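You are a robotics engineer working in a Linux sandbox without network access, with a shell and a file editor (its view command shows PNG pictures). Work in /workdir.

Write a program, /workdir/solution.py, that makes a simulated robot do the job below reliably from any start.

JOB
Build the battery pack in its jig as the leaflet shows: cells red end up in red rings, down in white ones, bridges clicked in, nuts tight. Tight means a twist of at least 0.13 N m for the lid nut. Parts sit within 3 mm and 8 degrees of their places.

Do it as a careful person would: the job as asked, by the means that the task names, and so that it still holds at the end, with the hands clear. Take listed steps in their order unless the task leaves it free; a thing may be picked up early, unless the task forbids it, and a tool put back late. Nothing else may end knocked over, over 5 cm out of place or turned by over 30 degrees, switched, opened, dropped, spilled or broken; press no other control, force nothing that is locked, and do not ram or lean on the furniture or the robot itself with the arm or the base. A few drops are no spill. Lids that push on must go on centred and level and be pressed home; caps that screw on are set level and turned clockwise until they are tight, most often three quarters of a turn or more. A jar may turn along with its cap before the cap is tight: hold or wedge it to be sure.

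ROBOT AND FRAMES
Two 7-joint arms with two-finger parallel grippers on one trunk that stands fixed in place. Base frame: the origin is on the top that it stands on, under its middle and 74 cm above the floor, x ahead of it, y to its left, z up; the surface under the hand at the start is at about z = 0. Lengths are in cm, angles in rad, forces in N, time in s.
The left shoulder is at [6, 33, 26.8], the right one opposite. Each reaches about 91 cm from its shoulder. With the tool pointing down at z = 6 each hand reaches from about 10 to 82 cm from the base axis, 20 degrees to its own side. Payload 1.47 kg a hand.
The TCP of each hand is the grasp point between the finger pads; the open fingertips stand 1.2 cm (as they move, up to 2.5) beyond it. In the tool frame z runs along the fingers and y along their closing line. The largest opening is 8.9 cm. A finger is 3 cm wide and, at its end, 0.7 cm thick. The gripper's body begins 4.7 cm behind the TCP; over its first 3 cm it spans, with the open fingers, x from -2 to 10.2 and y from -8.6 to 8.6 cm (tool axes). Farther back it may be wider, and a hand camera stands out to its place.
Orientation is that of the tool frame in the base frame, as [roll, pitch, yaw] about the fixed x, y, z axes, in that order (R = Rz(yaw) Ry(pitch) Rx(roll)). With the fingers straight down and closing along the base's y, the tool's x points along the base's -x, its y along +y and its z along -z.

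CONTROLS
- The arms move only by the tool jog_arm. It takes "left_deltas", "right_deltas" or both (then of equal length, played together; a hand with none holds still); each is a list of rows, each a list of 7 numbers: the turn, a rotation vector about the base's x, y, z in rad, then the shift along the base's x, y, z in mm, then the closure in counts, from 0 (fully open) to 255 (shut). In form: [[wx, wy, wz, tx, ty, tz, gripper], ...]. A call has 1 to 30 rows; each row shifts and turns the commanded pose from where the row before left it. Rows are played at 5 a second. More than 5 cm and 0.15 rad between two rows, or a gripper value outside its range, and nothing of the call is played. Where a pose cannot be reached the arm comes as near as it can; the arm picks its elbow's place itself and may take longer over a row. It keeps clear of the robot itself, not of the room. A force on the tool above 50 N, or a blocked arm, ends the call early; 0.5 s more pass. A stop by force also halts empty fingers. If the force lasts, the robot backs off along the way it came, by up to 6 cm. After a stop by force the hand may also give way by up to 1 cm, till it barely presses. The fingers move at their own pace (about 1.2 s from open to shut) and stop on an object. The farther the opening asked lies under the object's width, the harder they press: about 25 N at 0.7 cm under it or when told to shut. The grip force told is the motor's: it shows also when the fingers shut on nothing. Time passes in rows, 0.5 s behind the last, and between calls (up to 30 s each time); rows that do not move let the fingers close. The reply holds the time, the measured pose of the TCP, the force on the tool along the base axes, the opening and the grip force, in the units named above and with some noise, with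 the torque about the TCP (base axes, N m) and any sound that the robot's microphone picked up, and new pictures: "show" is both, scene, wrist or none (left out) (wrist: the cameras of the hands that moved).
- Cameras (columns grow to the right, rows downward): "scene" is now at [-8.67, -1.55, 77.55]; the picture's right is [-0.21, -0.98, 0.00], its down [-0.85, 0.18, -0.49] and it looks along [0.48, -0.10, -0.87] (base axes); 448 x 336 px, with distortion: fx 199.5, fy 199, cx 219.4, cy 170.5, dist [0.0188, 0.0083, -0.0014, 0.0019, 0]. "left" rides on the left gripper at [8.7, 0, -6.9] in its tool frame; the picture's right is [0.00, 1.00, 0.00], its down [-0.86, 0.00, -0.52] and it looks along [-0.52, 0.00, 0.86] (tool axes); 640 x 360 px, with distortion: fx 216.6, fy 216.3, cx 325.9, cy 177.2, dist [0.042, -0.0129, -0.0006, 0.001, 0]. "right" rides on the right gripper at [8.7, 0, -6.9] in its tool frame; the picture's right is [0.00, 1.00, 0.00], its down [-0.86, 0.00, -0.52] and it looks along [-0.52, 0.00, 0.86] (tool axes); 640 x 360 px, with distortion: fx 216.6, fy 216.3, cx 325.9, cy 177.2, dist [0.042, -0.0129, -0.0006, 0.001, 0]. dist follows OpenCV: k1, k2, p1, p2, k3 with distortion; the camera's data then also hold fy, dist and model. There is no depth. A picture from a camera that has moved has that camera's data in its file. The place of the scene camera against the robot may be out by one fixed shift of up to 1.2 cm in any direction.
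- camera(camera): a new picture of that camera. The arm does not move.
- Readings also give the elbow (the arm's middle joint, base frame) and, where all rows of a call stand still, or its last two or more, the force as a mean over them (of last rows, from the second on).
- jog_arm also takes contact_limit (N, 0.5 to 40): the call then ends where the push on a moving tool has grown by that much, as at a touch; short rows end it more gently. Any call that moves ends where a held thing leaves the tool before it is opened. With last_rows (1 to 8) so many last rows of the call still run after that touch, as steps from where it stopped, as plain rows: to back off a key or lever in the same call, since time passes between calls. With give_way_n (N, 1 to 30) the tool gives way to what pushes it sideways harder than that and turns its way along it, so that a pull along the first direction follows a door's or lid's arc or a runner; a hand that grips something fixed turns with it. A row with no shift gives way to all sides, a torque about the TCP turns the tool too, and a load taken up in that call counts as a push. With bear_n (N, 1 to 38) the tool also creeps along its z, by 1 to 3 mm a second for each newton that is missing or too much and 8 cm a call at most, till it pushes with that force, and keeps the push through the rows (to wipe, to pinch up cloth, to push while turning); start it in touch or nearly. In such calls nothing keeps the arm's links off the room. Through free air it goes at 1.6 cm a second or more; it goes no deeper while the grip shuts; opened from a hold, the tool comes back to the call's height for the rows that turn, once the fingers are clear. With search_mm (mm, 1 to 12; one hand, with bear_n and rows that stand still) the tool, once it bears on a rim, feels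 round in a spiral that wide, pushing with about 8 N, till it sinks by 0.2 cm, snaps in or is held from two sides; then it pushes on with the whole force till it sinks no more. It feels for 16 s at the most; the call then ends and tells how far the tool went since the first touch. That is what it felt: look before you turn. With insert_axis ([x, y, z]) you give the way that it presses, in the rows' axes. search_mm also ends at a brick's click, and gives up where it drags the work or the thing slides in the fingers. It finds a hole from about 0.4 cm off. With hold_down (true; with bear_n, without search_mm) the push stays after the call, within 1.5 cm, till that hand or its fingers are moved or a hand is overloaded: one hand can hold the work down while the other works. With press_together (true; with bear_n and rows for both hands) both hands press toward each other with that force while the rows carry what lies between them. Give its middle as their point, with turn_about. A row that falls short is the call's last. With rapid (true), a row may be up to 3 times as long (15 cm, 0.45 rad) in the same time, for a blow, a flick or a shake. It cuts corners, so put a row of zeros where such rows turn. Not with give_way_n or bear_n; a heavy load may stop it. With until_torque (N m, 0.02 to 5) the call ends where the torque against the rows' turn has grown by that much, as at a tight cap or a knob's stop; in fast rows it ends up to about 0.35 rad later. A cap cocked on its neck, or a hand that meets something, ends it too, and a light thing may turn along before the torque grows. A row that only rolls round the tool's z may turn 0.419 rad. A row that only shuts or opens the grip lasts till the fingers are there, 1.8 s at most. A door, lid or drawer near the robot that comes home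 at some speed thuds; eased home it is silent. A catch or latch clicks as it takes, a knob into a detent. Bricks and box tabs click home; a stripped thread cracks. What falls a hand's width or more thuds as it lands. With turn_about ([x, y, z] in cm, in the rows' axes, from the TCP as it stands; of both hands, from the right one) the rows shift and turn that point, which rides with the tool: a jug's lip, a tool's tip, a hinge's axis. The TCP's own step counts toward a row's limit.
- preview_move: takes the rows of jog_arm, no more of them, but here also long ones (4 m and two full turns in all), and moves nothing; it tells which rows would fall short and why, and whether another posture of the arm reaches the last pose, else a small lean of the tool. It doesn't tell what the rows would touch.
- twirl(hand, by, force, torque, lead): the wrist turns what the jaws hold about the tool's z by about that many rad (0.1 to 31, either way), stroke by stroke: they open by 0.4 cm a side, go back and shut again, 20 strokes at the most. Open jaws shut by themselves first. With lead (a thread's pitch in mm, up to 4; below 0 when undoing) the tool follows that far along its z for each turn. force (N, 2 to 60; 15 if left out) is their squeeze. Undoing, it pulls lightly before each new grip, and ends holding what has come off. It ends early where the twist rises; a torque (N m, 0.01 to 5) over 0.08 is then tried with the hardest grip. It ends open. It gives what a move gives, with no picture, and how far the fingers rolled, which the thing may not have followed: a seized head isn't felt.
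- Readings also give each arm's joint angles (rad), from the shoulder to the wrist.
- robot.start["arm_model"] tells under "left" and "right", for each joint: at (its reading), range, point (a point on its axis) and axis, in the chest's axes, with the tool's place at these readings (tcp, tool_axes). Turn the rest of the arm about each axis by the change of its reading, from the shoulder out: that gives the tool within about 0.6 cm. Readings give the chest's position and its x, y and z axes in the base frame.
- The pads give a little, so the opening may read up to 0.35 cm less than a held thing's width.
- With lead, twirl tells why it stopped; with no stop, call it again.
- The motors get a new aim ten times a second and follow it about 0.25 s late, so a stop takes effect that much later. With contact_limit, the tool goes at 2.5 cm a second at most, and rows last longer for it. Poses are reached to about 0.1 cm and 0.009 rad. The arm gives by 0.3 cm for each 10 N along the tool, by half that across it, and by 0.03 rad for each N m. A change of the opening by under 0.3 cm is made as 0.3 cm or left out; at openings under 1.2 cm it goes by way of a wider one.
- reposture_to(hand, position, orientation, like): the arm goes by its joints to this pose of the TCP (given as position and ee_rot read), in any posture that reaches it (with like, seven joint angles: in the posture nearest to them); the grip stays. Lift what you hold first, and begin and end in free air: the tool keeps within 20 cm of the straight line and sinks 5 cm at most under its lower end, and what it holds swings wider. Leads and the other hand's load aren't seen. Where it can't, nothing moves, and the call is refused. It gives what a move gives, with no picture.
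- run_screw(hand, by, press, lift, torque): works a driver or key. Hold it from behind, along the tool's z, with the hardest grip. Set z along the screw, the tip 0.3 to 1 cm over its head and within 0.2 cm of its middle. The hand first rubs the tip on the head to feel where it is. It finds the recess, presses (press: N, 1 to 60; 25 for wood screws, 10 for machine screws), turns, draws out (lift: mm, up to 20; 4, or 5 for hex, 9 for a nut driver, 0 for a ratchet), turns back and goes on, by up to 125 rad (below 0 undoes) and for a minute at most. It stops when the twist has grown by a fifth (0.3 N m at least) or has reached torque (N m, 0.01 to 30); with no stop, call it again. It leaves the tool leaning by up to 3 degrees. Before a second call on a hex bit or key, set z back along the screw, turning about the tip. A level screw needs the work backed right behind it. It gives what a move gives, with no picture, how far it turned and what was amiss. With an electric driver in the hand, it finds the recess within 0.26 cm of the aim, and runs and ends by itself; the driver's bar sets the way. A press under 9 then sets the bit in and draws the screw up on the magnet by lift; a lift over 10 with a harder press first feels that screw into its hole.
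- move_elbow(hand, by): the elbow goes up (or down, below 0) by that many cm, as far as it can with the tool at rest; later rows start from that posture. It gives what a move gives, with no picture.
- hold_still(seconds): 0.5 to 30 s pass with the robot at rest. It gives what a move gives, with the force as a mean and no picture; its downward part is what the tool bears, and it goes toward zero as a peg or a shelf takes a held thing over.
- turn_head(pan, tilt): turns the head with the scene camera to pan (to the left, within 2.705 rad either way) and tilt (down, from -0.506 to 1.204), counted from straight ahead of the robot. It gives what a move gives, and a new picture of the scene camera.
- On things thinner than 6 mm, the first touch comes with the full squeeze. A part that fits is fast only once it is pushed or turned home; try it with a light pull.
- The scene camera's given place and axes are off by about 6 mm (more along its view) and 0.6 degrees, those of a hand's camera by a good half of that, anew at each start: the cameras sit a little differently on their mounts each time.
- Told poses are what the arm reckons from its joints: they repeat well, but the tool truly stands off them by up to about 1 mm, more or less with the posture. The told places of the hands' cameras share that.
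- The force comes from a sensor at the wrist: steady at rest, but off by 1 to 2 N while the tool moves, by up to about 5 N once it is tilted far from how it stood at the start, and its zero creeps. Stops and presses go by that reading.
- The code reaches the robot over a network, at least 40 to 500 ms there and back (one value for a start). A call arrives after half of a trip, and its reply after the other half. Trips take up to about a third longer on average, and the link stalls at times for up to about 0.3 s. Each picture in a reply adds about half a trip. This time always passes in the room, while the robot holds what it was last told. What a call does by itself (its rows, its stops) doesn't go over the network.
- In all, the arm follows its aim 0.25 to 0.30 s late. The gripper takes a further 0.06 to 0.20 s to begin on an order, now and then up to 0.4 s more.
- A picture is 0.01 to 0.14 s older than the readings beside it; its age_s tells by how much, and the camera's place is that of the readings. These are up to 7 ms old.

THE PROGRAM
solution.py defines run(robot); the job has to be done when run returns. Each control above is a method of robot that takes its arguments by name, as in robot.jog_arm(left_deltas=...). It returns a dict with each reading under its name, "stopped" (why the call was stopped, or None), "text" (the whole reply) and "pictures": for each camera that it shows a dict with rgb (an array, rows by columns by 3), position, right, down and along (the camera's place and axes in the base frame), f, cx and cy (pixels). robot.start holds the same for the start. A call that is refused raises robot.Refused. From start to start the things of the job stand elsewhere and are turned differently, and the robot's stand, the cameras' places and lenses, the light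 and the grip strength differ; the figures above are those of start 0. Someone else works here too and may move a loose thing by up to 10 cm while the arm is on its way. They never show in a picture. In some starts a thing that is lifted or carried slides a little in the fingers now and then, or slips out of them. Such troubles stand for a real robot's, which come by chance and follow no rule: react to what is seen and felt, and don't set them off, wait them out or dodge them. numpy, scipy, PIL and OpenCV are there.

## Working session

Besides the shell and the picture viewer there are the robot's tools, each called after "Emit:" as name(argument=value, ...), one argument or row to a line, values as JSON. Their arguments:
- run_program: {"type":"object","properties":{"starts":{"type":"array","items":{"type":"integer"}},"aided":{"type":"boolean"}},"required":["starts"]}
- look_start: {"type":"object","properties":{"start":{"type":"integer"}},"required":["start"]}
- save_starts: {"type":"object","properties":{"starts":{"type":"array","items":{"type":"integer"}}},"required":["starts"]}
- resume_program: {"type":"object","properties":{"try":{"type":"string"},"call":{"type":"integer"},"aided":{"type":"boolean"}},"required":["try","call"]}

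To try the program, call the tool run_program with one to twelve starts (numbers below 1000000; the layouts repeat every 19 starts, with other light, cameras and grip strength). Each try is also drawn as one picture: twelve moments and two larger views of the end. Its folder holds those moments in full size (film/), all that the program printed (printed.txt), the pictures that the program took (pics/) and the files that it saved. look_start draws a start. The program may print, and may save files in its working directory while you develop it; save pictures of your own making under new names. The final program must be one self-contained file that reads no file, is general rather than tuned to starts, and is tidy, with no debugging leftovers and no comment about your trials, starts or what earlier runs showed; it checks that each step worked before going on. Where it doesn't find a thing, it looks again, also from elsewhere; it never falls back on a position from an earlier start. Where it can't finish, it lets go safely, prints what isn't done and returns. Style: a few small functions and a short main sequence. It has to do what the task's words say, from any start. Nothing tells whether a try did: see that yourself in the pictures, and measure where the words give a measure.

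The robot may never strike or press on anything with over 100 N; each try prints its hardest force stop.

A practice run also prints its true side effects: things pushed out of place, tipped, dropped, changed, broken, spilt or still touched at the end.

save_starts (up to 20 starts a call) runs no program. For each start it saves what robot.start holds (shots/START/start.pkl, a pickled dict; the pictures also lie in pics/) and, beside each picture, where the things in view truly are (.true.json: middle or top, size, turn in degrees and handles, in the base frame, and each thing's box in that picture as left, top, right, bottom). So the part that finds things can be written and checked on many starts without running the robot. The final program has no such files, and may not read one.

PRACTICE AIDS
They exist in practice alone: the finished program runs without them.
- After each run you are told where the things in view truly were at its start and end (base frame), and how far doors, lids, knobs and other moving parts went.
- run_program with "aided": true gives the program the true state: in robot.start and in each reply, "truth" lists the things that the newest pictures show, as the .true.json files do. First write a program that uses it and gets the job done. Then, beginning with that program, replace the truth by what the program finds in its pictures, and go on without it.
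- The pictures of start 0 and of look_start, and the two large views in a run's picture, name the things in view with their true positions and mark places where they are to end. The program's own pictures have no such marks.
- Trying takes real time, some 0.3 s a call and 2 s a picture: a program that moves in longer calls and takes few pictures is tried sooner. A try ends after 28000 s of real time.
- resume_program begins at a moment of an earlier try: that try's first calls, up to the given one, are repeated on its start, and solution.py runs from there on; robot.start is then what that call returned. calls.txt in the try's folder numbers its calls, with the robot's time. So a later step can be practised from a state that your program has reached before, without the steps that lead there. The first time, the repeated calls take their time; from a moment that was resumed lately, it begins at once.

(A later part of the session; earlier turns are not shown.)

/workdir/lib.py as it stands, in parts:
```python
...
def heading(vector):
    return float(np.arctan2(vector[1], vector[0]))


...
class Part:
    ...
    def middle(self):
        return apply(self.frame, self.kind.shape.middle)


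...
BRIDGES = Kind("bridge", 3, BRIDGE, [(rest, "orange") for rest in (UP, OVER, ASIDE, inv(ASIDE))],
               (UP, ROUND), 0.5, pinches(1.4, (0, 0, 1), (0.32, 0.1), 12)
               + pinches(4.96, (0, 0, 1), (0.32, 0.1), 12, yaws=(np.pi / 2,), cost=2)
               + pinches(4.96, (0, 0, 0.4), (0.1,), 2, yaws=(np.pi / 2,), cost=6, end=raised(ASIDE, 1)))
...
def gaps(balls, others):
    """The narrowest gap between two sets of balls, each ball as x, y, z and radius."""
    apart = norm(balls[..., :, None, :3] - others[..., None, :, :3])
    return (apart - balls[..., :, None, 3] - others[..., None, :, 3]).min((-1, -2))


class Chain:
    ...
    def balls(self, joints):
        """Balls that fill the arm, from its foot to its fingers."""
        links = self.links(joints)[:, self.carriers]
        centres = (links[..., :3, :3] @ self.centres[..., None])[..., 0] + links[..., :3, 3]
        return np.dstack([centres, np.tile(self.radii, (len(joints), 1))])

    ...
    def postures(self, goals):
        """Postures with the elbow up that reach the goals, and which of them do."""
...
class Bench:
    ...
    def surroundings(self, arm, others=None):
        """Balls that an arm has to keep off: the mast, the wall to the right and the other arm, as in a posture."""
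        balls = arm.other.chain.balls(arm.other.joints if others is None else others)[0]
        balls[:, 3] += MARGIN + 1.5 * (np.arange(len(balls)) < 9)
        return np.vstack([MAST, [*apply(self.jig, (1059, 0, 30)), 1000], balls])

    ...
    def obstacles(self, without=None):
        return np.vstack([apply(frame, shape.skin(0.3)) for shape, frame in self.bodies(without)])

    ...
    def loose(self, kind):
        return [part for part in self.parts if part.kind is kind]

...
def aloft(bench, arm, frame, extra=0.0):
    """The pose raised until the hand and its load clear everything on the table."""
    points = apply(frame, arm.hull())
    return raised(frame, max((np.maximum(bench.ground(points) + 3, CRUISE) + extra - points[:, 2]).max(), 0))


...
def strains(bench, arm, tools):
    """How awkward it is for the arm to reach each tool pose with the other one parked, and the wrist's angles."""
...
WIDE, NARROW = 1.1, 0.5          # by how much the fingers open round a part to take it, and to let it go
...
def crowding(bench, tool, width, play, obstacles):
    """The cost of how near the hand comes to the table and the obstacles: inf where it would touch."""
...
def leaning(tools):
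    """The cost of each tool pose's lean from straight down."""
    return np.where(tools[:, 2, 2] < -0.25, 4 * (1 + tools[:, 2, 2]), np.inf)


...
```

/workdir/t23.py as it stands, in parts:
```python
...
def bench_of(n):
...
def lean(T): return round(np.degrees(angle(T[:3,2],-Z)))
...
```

```bash
cd /workdir && cat > d.py <<'EOF'
from t23 import *
b=bench_of(9); p=min(b.loose(BRIDGES),key=lambda p:p.middle[0]); print(b.jig[:3,3])
obs=b.obstacles(p); n=0; arm=b.arms[1]
for g in BRIDGES.grasps:
  for T in p.frame@BRIDGES.turns@g.frame:
    if np.isinf(leaning(T[None])[0]): continue
    c=crowding(b,T,g.width,WIDE,obs)
    if np.isfinite(c):
        s=[strains(b,a,np.array([T,aloft(b,a,T)]))[0].round(1) for a in b.arms]
        if np.isfinite(s).any(): print(round(g.cost,1),g.width,lean(T),round(np.degrees(heading(T[:3,0]))),round(c,1),*s)
EOF
OMP_NUM_THREADS=1 python3 d.py | head -40;  cat src_019/[0-9]*.py > lib.py; echo; OMP_NUM_THREADS=1 python3 d.py | head -40; cp /tmp/lib_new.py lib.py; grep -n "new bridge" runs/018_start85/log.txt runs/015_start66/log.txt | head -5
```

```text
[28.5 -4.5  0.8]
0.3 1.4 15 -163 0.7 [inf inf] [inf 3.1]
0.3 1.4 15 17 0.7 [inf inf] [inf 3.1]
2.1 1.4 15 -163 0.3 [inf inf] [inf 3.9]
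2.1 1.4 15 17 0.3 [inf inf] [inf 3.9]
2.3 4.96 15 107 0.7 [inf inf] [inf 1.9]
2.3 1.4 30 17 0.5 [inf inf] [inf 4.4]
2.3 1.4 30 -163 0.5 [inf inf] [inf 4.4]
2.3 1.4 30 17 0.5 [inf inf] [inf 2.2]
2.3 1.4 15 -163 0.3 [inf inf] [inf 3.1]
2.3 1.4 15 17 0.3 [inf inf] [inf 3.1]
2.6 1.4 45 -163 0.6 [inf inf] [inf 1.7]
2.6 1.4 45 17 0.6 [inf inf] [inf 1.6]
2.6 1.4 30 17 1.3 [inf inf] [inf 2.9]
2.6 1.4 30 -163 1.3 [inf inf] [inf 2.9]
2.6 1.4 30 17 1.3 [inf inf] [inf  2.]
2.8 1.4 60 -163 0.7 [inf inf] [inf 1.2]
4.1 4.96 15 107 0.3 [inf inf] [inf 2.8]
4.1 1.4 15 -163 0.1 [inf inf] [inf 3.9]
4.1 1.4 15 -163 0.8 [inf inf] [inf 2.8]
4.1 1.4 15 17 0.8 [inf inf] [inf 2.8]
4.1 1.4 15 17 0.1 [inf inf] [inf 3.9]
4.3 4.96 15 107 0.3 [inf inf] [inf 1.9]
4.4 1.4 30 -163 1.2 [inf inf] [inf 1.8]
4.4 1.4 30 17 0.2 [inf inf] [inf 4.2]
4.4 1.4 30 -163 0.2 [inf inf] [inf 4.2]
4.4 1.4 30 17 0.2 [inf inf] [inf 2.2]
4.6 1.4 45 -163 0.3 [inf inf] [inf 1.6]
4.6 1.4 45 17 0.3 [inf inf] [inf 1.6]
4.9 1.4 60 -163 0.4 [inf inf] [inf 1.2]
6.1 4.96 15 107 0.1 [inf inf] [inf 2.7]
6.1 4.96 15 107 0.8 [inf inf] [inf 1.3]

[28.5 -4.5  0.8]
0.3 1.4 15 -163 0.7 [inf inf] [inf 3.1]
0.3 1.4 15 17 0.7 [inf inf] [inf 3.1]
2.1 1.4 15 -163 0.3 [inf inf] [inf 3.9]
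2.1 1.4 15 17 0.3 [inf inf] [inf 3.9]
2.3 4.96 15 107 0.7 [inf 2.4] [inf 1.9]
2.3 1.4 30 17 0.5 [inf inf] [inf 4.4]
2.3 1.4 30 -163 0.5 [inf inf] [inf 4.4]
2.3 1.4 30 17 0.5 [inf inf] [inf 2.2]
2.3 1.4 15 -163 0.3 [inf inf] [inf 3.1]
2.3 1.4 15 17 0.3 [inf inf] [inf 3.1]
2.6 1.4 45 -163 0.6 [inf inf] [inf 1.7]
2.6 1.4 45 17 0.6 [inf inf] [inf 1.6]
2.6 1.4 30 17 1.3 [inf inf] [inf 2.9]
2.6 1.4 30 -163 1.3 [inf inf] [inf 2.9]
2.6 1.4 30 17 1.3 [inf inf] [inf  2.]
2.8 1.4 60 -163 0.7 [inf inf] [inf 1.2]
4.1 4.96 15 107 0.3 [inf inf] [inf 2.8]
4.1 1.4 15 -163 0.1 [inf inf] [inf 3.9]
4.1 1.4 15 -163 0.8 [inf inf] [inf 2.8]
4.1 1.4 15 17 0.8 [inf inf] [inf 2.8]
4.1 1.4 15 17 0.1 [inf inf] [inf 3.9]
4.3 4.96 15 107 0.3 [inf 2.3] [inf 1.9]
4.4 1.4 30 -163 1.2 [inf inf] [inf 1.8]
4.4 1.4 30 17 0.2 [inf inf] [inf 4.2]
4.4 1.4 30 -163 0.2 [inf inf] [inf 4.2]
4.4 1.4 30 17 0.2 [inf inf] [inf 2.2]
4.6 1.4 45 -163 0.3 [inf inf] [inf 1.6]
4.6 1.4 45 17 0.3 [inf inf] [inf 1.6]
4.9 1.4 60 -163 0.4 [inf inf] [inf 1.2]
6.1 4.96 15 107 0.1 [inf inf] [inf 2.7]
6.1 4.96 15 107 0.8 [inf 1.4] [inf 1.3]
runs/018_start85/log.txt:17:  48.1 #15    new bridge [22.75 -3.22  1.5 ] t0 y83.6
runs/018_start85/log.txt:18:  48.1 #15    new bridge [  1.27 -20.37   0.7 ] t0 y16.9
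runs/018_start85/log.txt:19:  48.1 #15    new bridge [19.47 -9.7   1.5 ] t0 y102.0
runs/015_start66/log.txt:17:  50.9 #15    new bridge [22.81 -3.26  1.5 ] t0 y84.1
runs/015_start66/log.txt:18:  50.9 #15    new bridge [19.61 -9.73  1.5 ] t0 y101.6
```

```bash
cd /workdir && cat > d.py <<'EOF'
from t23 import *
b=bench_of(9); p=min(b.loose(BRIDGES),key=lambda p:p.middle[0])
obs=b.obstacles(p); n=0; arm=b.arms[1]; print(arm.chain.points[0], arm.chain.points[1])
for g in BRIDGES.grasps:
  for T in p.frame@BRIDGES.turns@g.frame:
    if g.width<4 or lean(T)>50 or g.cost>5: continue
    c=crowding(b,T,g.width,WIDE,obs); J,ok=arm.chain.postures(T[None]); B=arm.chain.balls(J); o=b.surroundings(arm,arm.other.rest)
    play=np.minimum(J-arm.chain.lows,arm.chain.highs-J)
    print(round(g.cost,1),lean(T),round(np.degrees(heading(T[:3,0]))),T[:3,2].round(2),'crowd',round(c,1),ok,'own',gaps(B[:,15:],B[:,:8]).round(1),'oth',gaps(B[:,6:],o).round(1),'low',(B[:,6:18,2]-B[:,6:18,3]).min().round(1),'play',play.min().round(2),play.argmin())
EOF
OMP_NUM_THREADS=1 python3 d.py | head -40; sed -n 104,112p runs/018_start85/log.txt | cut -c1-200; grep -m2 "chest position" runs/018_start85/replies.txt; cat sim.py | head -30
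```

```text
[  6.   -33.01  26.8 ] [  6.   -33.01  26.8 ]
2.0 0 -73 [ 0.  0. -1.] crowd 0.2 [ True] own [-5.4] oth [-2.5] low 11.5 play -0.3 3
2.0 0 107 [ 0.  0. -1.] crowd 0.2 [ True] own [-5.4] oth [-2.5] low 11.5 play -0.3 3
2.3 15 -73 [-0.08  0.25 -0.97] crowd 0.7 [False] own [-5.6] oth [-1.8] low 8.6 play -0.45 3
2.3 15 107 [ 0.08 -0.25 -0.97] crowd 0.7 [ True] own [1.8] oth [3.4] low 10.9 play -0.01 3
2.3 15 -73 [ 0.08 -0.25 -0.97] crowd 0.7 [ True] own [-0.3] oth [7.2] low 10.9 play -0.05 6
2.3 15 107 [-0.08  0.25 -0.97] crowd 0.7 [False] own [-5.6] oth [-1.8] low 8.6 play -0.45 3
2.5 30 -73 [-0.15  0.48 -0.87] crowd inf [False] own [-5.9] oth [19.9] low 9.9 play -0.36 3
2.5 30 107 [ 0.15 -0.48 -0.87] crowd inf [ True] own [6.4] oth [1.] low 9.3 play 0.23 3
2.5 30 -73 [ 0.15 -0.48 -0.87] crowd inf [ True] own [2.6] oth [1.6] low 9.3 play -0.07 6
2.5 30 107 [-0.15  0.48 -0.87] crowd inf [False] own [-5.9] oth [20.8] low 9.9 play -0.36 3
2.8 45 -73 [-0.21  0.68 -0.71] crowd inf [False] own [-8.] oth [-1.9] low 5.4 play -0.43 3
2.8 45 107 [ 0.21 -0.68 -0.71] crowd inf [ True] own [6.9] oth [-2.8] low 6.8 play 0.46 3
2.8 45 -73 [ 0.21 -0.68 -0.71] crowd inf [ True] own [5.8] oth [-2.8] low 6.8 play -0.08 6
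2.8 45 107 [-0.21  0.68 -0.71] crowd inf [False] own [-8.] oth [-1.9] low 5.4 play -0.43 3
3.8 0 -73 [ 0.  0. -1.] crowd 0.2 [ True] own [-4.5] oth [-0.3] low 11.5 play -0.25 3
3.8 0 107 [ 0.  0. -1.] crowd 0.2 [ True] own [-5.9] oth [-3.] low 8.0 play -0.4 3
3.8 0 -73 [ 0.  0. -1.] crowd 0.2 [ True] own [-5.9] oth [-3.] low 8.0 play -0.4 3
3.8 0 107 [ 0.  0. -1.] crowd 0.2 [ True] own [-4.5] oth [-0.3] low 11.5 play -0.25 3
4.1 15 -73 [-0.08  0.25 -0.97] crowd 0.3 [False] own [-5.8] oth [-2.] low 9.4 play -0.43 3
4.1 15 107 [ 0.08 -0.25 -0.97] crowd 0.3 [ True] own [1.] oth [4.2] low 11.2 play -0.04 3
4.1 15 -73 [-0.08  0.25 -0.97] crowd inf [False] own [-5.9] oth [9.6] low 8.2 play -0.37 3
4.1 15 107 [ 0.08 -0.25 -0.97] crowd inf [ True] own [2.7] oth [2.6] low 10.7 play 0.02 3
4.1 15 -73 [ 0.08 -0.25 -0.97] crowd inf [ True] own [0.5] oth [6.3] low 10.7 play -0.06 6
4.1 15 107 [-0.08  0.25 -0.97] crowd inf [False] own [-5.9] oth [8.] low 8.2 play -0.37 3
4.1 15 -73 [ 0.08 -0.25 -0.97] crowd 0.3 [ True] own [-1.] oth [8.1] low 11.2 play -0.05 6
4.1 15 107 [-0.08  0.25 -0.97] crowd 0.3 [False] own [-5.8] oth [-2.] low 9.4 play -0.43 3
4.1 0 -73 [ 0.  0. -1.] crowd 0.1 [ True] own [-5.3] oth [-2.7] low 11.7 play -0.3 3
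4.1 0 107 [ 0.  0. -1.] crowd 0.1 [ True] own [-5.3] oth [-2.7] low 11.7 play -0.3 3
4.3 30 -73 [-0.15  0.48 -0.87] crowd 0.5 [False] own [-5.2] oth [-0.8] low 9.1 play -0.27 3
4.3 30 107 [ 0.15 -0.48 -0.87] crowd inf [ True] own [5.7] oth [1.8] low 9.8 play 0.21 3
4.3 30 -73 [-0.15  0.48 -0.87] crowd inf [False] own [-5.9] oth [1.6] low 1.1 play -0.4 3
4.3 30 107 [ 0.15 -0.48 -0.87] crowd inf [ True] own [7.2] oth [0.3] low 8.9 play 0.26 3
4.3 30 -73 [ 0.15 -0.48 -0.87] crowd inf [ True] own [3.4] oth [1.] low 8.9 play -0.07 6
4.3 30 107 [-0.15  0.48 -0.87] crowd inf [False] own [-5.9] oth [1.6] low 1.1 play -0.4 3
4.3 30 -73 [ 0.15 -0.48 -0.87] crowd 0.5 [ True] own [1.7] oth [2.3] low 9.8 play -0.07 6
4.3 30 107 [-0.15  0.48 -0.87] crowd 0.5 [False] own [-4.8] oth [-0.8] low 9.1 play -0.27 3
4.3 15 -73 [-0.08  0.25 -0.97] crowd 0.3 [False] own [-5.8] oth [-0.7] low 8.7 play -0.42 3
4.3 15 107 [ 0.08 -0.25 -0.97] crowd 0.3 [ True] own [1.9] oth [3.5] low 11.1 play -0.01 3
4.3 15 -73 [ 0.08 -0.25 -0.97] crowd 0.3 [ True] own [-0.1] oth [7.1] low 11.1 play -0.05 6
 360.2 #135 plan right cost 7.7 g4.3 w4.96 lean 30,30 yaw 107,60 from [  1.27 -20.37   0.7 ]
 365.4 #137     right reposture_to {} None [  1.03 -19.48  21.43] F [ 0.4  0.8 -0.6] w 6.08
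 367.4 #138 refresh True [0.09 0.01] [0.78, 0.96, 0.8, 0.8] bridge [  1.19 -20.34   0.7 ] t0 y16.3 err [-0.11  0.06  0.  ] t0 y-73.0
 374.2 #141 grip 4.99
 375.6 #142 set_down
 380.2 #144     right reposture_to {} None [36.19  7.54 21.63] F [ 0.4  0.2 -0.6] w 4.99
 386.4 #146     right jog_arm {'contact_limit': 4} stopped in row 17 (right hand): the force on the tool changed by as mu [36.14  7.55  3.95] F [ 0.2 -0.3  0.5] w 4.99
 389.6 #148 plan right cost 1.9 g0.0 w1.4 lean 0,0 yaw -30,-0 from [36.    7.33  1.5 ]
 394.3 #149 refresh True [0.12 0.01] [0.8, 0.8, 0.89, 0.89] bridge [35.98  7.21  1.5 ] t0 y150.4 err [-0.02  0.01  0.  ] t0 y-119.0
chest position: [0.01, 0.01, 26.8]
chest position: [0.01, 0.01, 26.8]
"""kinematic stand-in robot for offline dry runs"""
from lib import *
import pickle,re
np.set_printoptions(precision=2,suppress=True,linewidth=200)
def truth(n):
    out=[];cur=None
    for l in open('/workdir/truth_all.txt'):
        if l.startswith('=='): cur=int(l.split()[2]); continue
        if cur==n:
            v=[float(x) for x in re.findall(r'-?\d+\.?\d*',l[17:])]; out.append((l[3:17].strip(),np.array(v[:3]),v[6],v[7],v[8:]))
    return out
class Fake:
    class Refused(Exception): pass
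    def __init__(s,n):
        s.start=pickle.load(open(f'/workdir/shots/{n}/start.pkl','rb')); s.rd=dict(s.start); s.t=0; s.log=[]
        s.A={k:Arm(None,k,s.rd) for k in('left','right')}; s.q={k:a.joints for k,a in s.A.items()}; s.cmd={k:a.chain.tools(s.q[k])[0] for k,a in s.A.items()}; s.worst=0
    def out(s,stopped=None):
        o={}
        for k,a in s.A.items():
            T=a.chain.tools(s.q[k])[0]; o[k+'_position']=T[:3,3]; o[k+'_ee_rot']=Rotation.from_matrix(T[:3,:3]).as_euler('xyz'); o[k+'_joint angles']=s.q[k][0]
        s.rd.update(o); return dict(o,stopped=stopped,clock=s.t,pictures=s.start['pictures'],text='',left_gripper_width=s.rd['left_gripper_width'],right_gripper_width=s.rd['right_gripper_width'])
    def jog_arm(s,left_deltas=None,right_deltas=None,**kw):
        k,rows=('left',left_deltas) if left_deltas else ('right',right_deltas); a=s.A[k]; o=s.A['left' if k=='right' else 'right']
        for r in rows:
            r=np.array(r); assert norm(r[:3])<=.15 and norm(r[3:6])<=50
            s.cmd[k]=pose(rot(r[:3])@s.cmd[k][:3,:3],s.cmd[k][:3,3]+r[3:6]/10); s.q[k]=a.chain.solve(s.cmd[k][None],s.q[k],3)[0]; s.t+=.2
            st=a.chain.strain(s.q[k],np.vstack([MAST,o.balls()]))[0]; s.worst=max(s.worst,st)
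        s.rd[k+'_gripper_width']=max(0,OPEN*(1-r[6]/253.3)); s.t+=1; return s.out()
    def reposture_to(s,hand,position,orientation,like):
        s.q[hand]=np.array(like)[None]; s.cmd[hand]=s.A[hand].chain.tools(s.q[hand])[0]; s.t+=6; s.log.append('REPOST'); return s.out()
```

```bash
cd /workdir && ls && wc -l src/*.py && grep -n "def ground" -A25 src/*.py
```

```text
__pycache__
build.sh
d.py
ed.py
inst.pkl
kin.py
lg.sh
lib.py
looks.pkl
m4.pkl
mos.py
mounts.pkl
off.py
pics
runs
sh.sh
shots
sim.py
solution.py
src
src_019
st.py
st2.py
start0
t1.py
t10.py
t11.py
t12.py
t13.py
t14.py
t15.py
t16.py
t17.py
t18.py
t19.py
t2.py
t20.py
t21.py
t22.py
t23.py
t24.py
t25.py
t26.py
t27.py
t28.py
t29.py
t3.py
t30.py
t31.py
t32.py
t33.py
t34.py
t35.py
t36.py
t37.py
t38.py
t39.py
t4.py
t40.py
t41.py
t42.py
t43.py
t44.py
t45.py
t46.py
t47.py
t5.py
t6.py
t7.py
t8.py
t9.py
truth_all.txt
tw.py
v
xlib.py
xp.py
zf.sh
  205 src/10_geometry.py
   63 src/20_things.py
   77 src/25_kinds.py
  234 src/30_vision.py
  191 src/40_arms.py
  173 src/50_bench.py
  222 src/60_finding.py
  113 src/70_planning.py
  149 src/80_handling.py
  274 src/90_building.py
   96 src/dev.py
   43 src/exp_nut.py
 1840 total
src/25_kinds.py:27:def grounded(shape, frame):
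src/25_kinds.py-28-    """The pose moved up or down until the shape just touches the level zero."""
src/25_kinds.py-29-    return raised(frame, -apply(frame, shape.skin(0.2))[:, 2].min())
src/25_kinds.py-30-
src/25_kinds.py-31-
src/25_kinds.py-32-class Kind:
src/25_kinds.py-33-    """A sort of part.
src/25_kinds.py-34-
src/25_kinds.py-35-    rests: the ways it can lie, each with the colours that then give it away; turns: the turns that leave it the same;
src/25_kinds.py-36-    rim: how far above its seat it may catch.
src/25_kinds.py-37-    """
src/25_kinds.py-38-
src/25_kinds.py-39-    def __init__(self, name, count, shape, rests, turns, rim, grasps):
src/25_kinds.py-40-        self.name, self.count, self.shape, self.rim = name, count, shape, rim
src/25_kinds.py-41-        self.rests = [grounded(shape, rest @ shift(-shape.middles[0])) for rest, *_ in rests]
src/25_kinds.py-42-        self.keys = [colours for _, *colours in rests]
src/25_kinds.py-43-        self.turns = np.array(turns)
src/25_kinds.py-44-        self.grasps = sorted(grasps, key=lambda grasp: grasp.cost)
src/25_kinds.py-45-
src/25_kinds.py-46-
src/25_kinds.py-47-class Part:
src/25_kinds.py-48-    """A loose part, where it was last seen and the views that were taken while it lay there."""
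src/25_kinds.py-49-
src/25_kinds.py-50-    def __init__(self, kind, frame, views=()):
src/25_kinds.py-51-        self.kind, self.frame, self.views = kind, frame, collections.deque(views, 16)
src/25_kinds.py-52-
--
src/50_bench.py:20:    def ground(self, points):
src/50_bench.py-21-        """Height of the table under points, with room kept round the leaflet, the bag, the mast and the walls."""
src/50_bench.py-22-        along, ahead, _ = np.moveaxis(apply(inv(self.jig), points), -1, 0)
src/50_bench.py-23-        height = np.where((abs(along) < 30) & (abs(ahead) < 12), PLATE, 0.0)
src/50_bench.py-24-        for _, x, y, half_x, half_y, _, _, high in STANDS:
src/50_bench.py-25-            height = np.where((abs(along - x) < half_x) & (abs(ahead - y) < half_y), PLATE + high, height)
src/50_bench.py-26-        height = np.where((abs(along) < 33) & (ahead > 16.5), np.minimum((ahead - 14.5) * 1.4, 28), height)
src/50_bench.py-27-        height = np.where((along > 38) & (abs(ahead - 4) < 14), 13, height)
src/50_bench.py-28-        height = np.where((points[..., 0] < -4) | (norm(points[..., :2]) < 6), 3, height)
src/50_bench.py-29-        return np.where((along > 63) | (ahead > 38), 40, height)
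src/50_bench.py-30-
src/50_bench.py-31-    def floor(self, ceiling):
src/50_bench.py-32-        """A function that gives the height of what could bear something at points, if it is under the ceiling."""
src/50_bench.py-33-        def cells(points):
src/50_bench.py-34-            return tuple(np.moveaxis(np.clip(points[..., :2] / GRAIN + 300.5, 0, 599).astype(int), -1, 0))
src/50_bench.py-35-
src/50_bench.py-36-        tops, obstacles = np.zeros((600, 600), "f4"), self.obstacles()
src/50_bench.py-37-        np.maximum.at(tops, cells(obstacles), obstacles[:, 2])
src/50_bench.py-38-        for operation in (cv2.MORPH_CLOSE, cv2.MORPH_OPEN):
src/50_bench.py-39-            tops = cv2.morphologyEx(tops, operation, np.ones((3, 3)))
src/50_bench.py-40-        tops *= tops < ceiling
src/50_bench.py-41-        return lambda points: np.maximum(self.ground(points), tops[cells(points)])
src/50_bench.py-42-
src/50_bench.py-43-    def surroundings(self, arm, others=None):
src/50_bench.py-44-        """Balls that an arm has to keep off: the mast, the wall to the right and the other arm, as in a posture."""
src/50_bench.py-45-        balls = arm.other.chain.balls(arm.other.joints if others is None else others)[0]
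```

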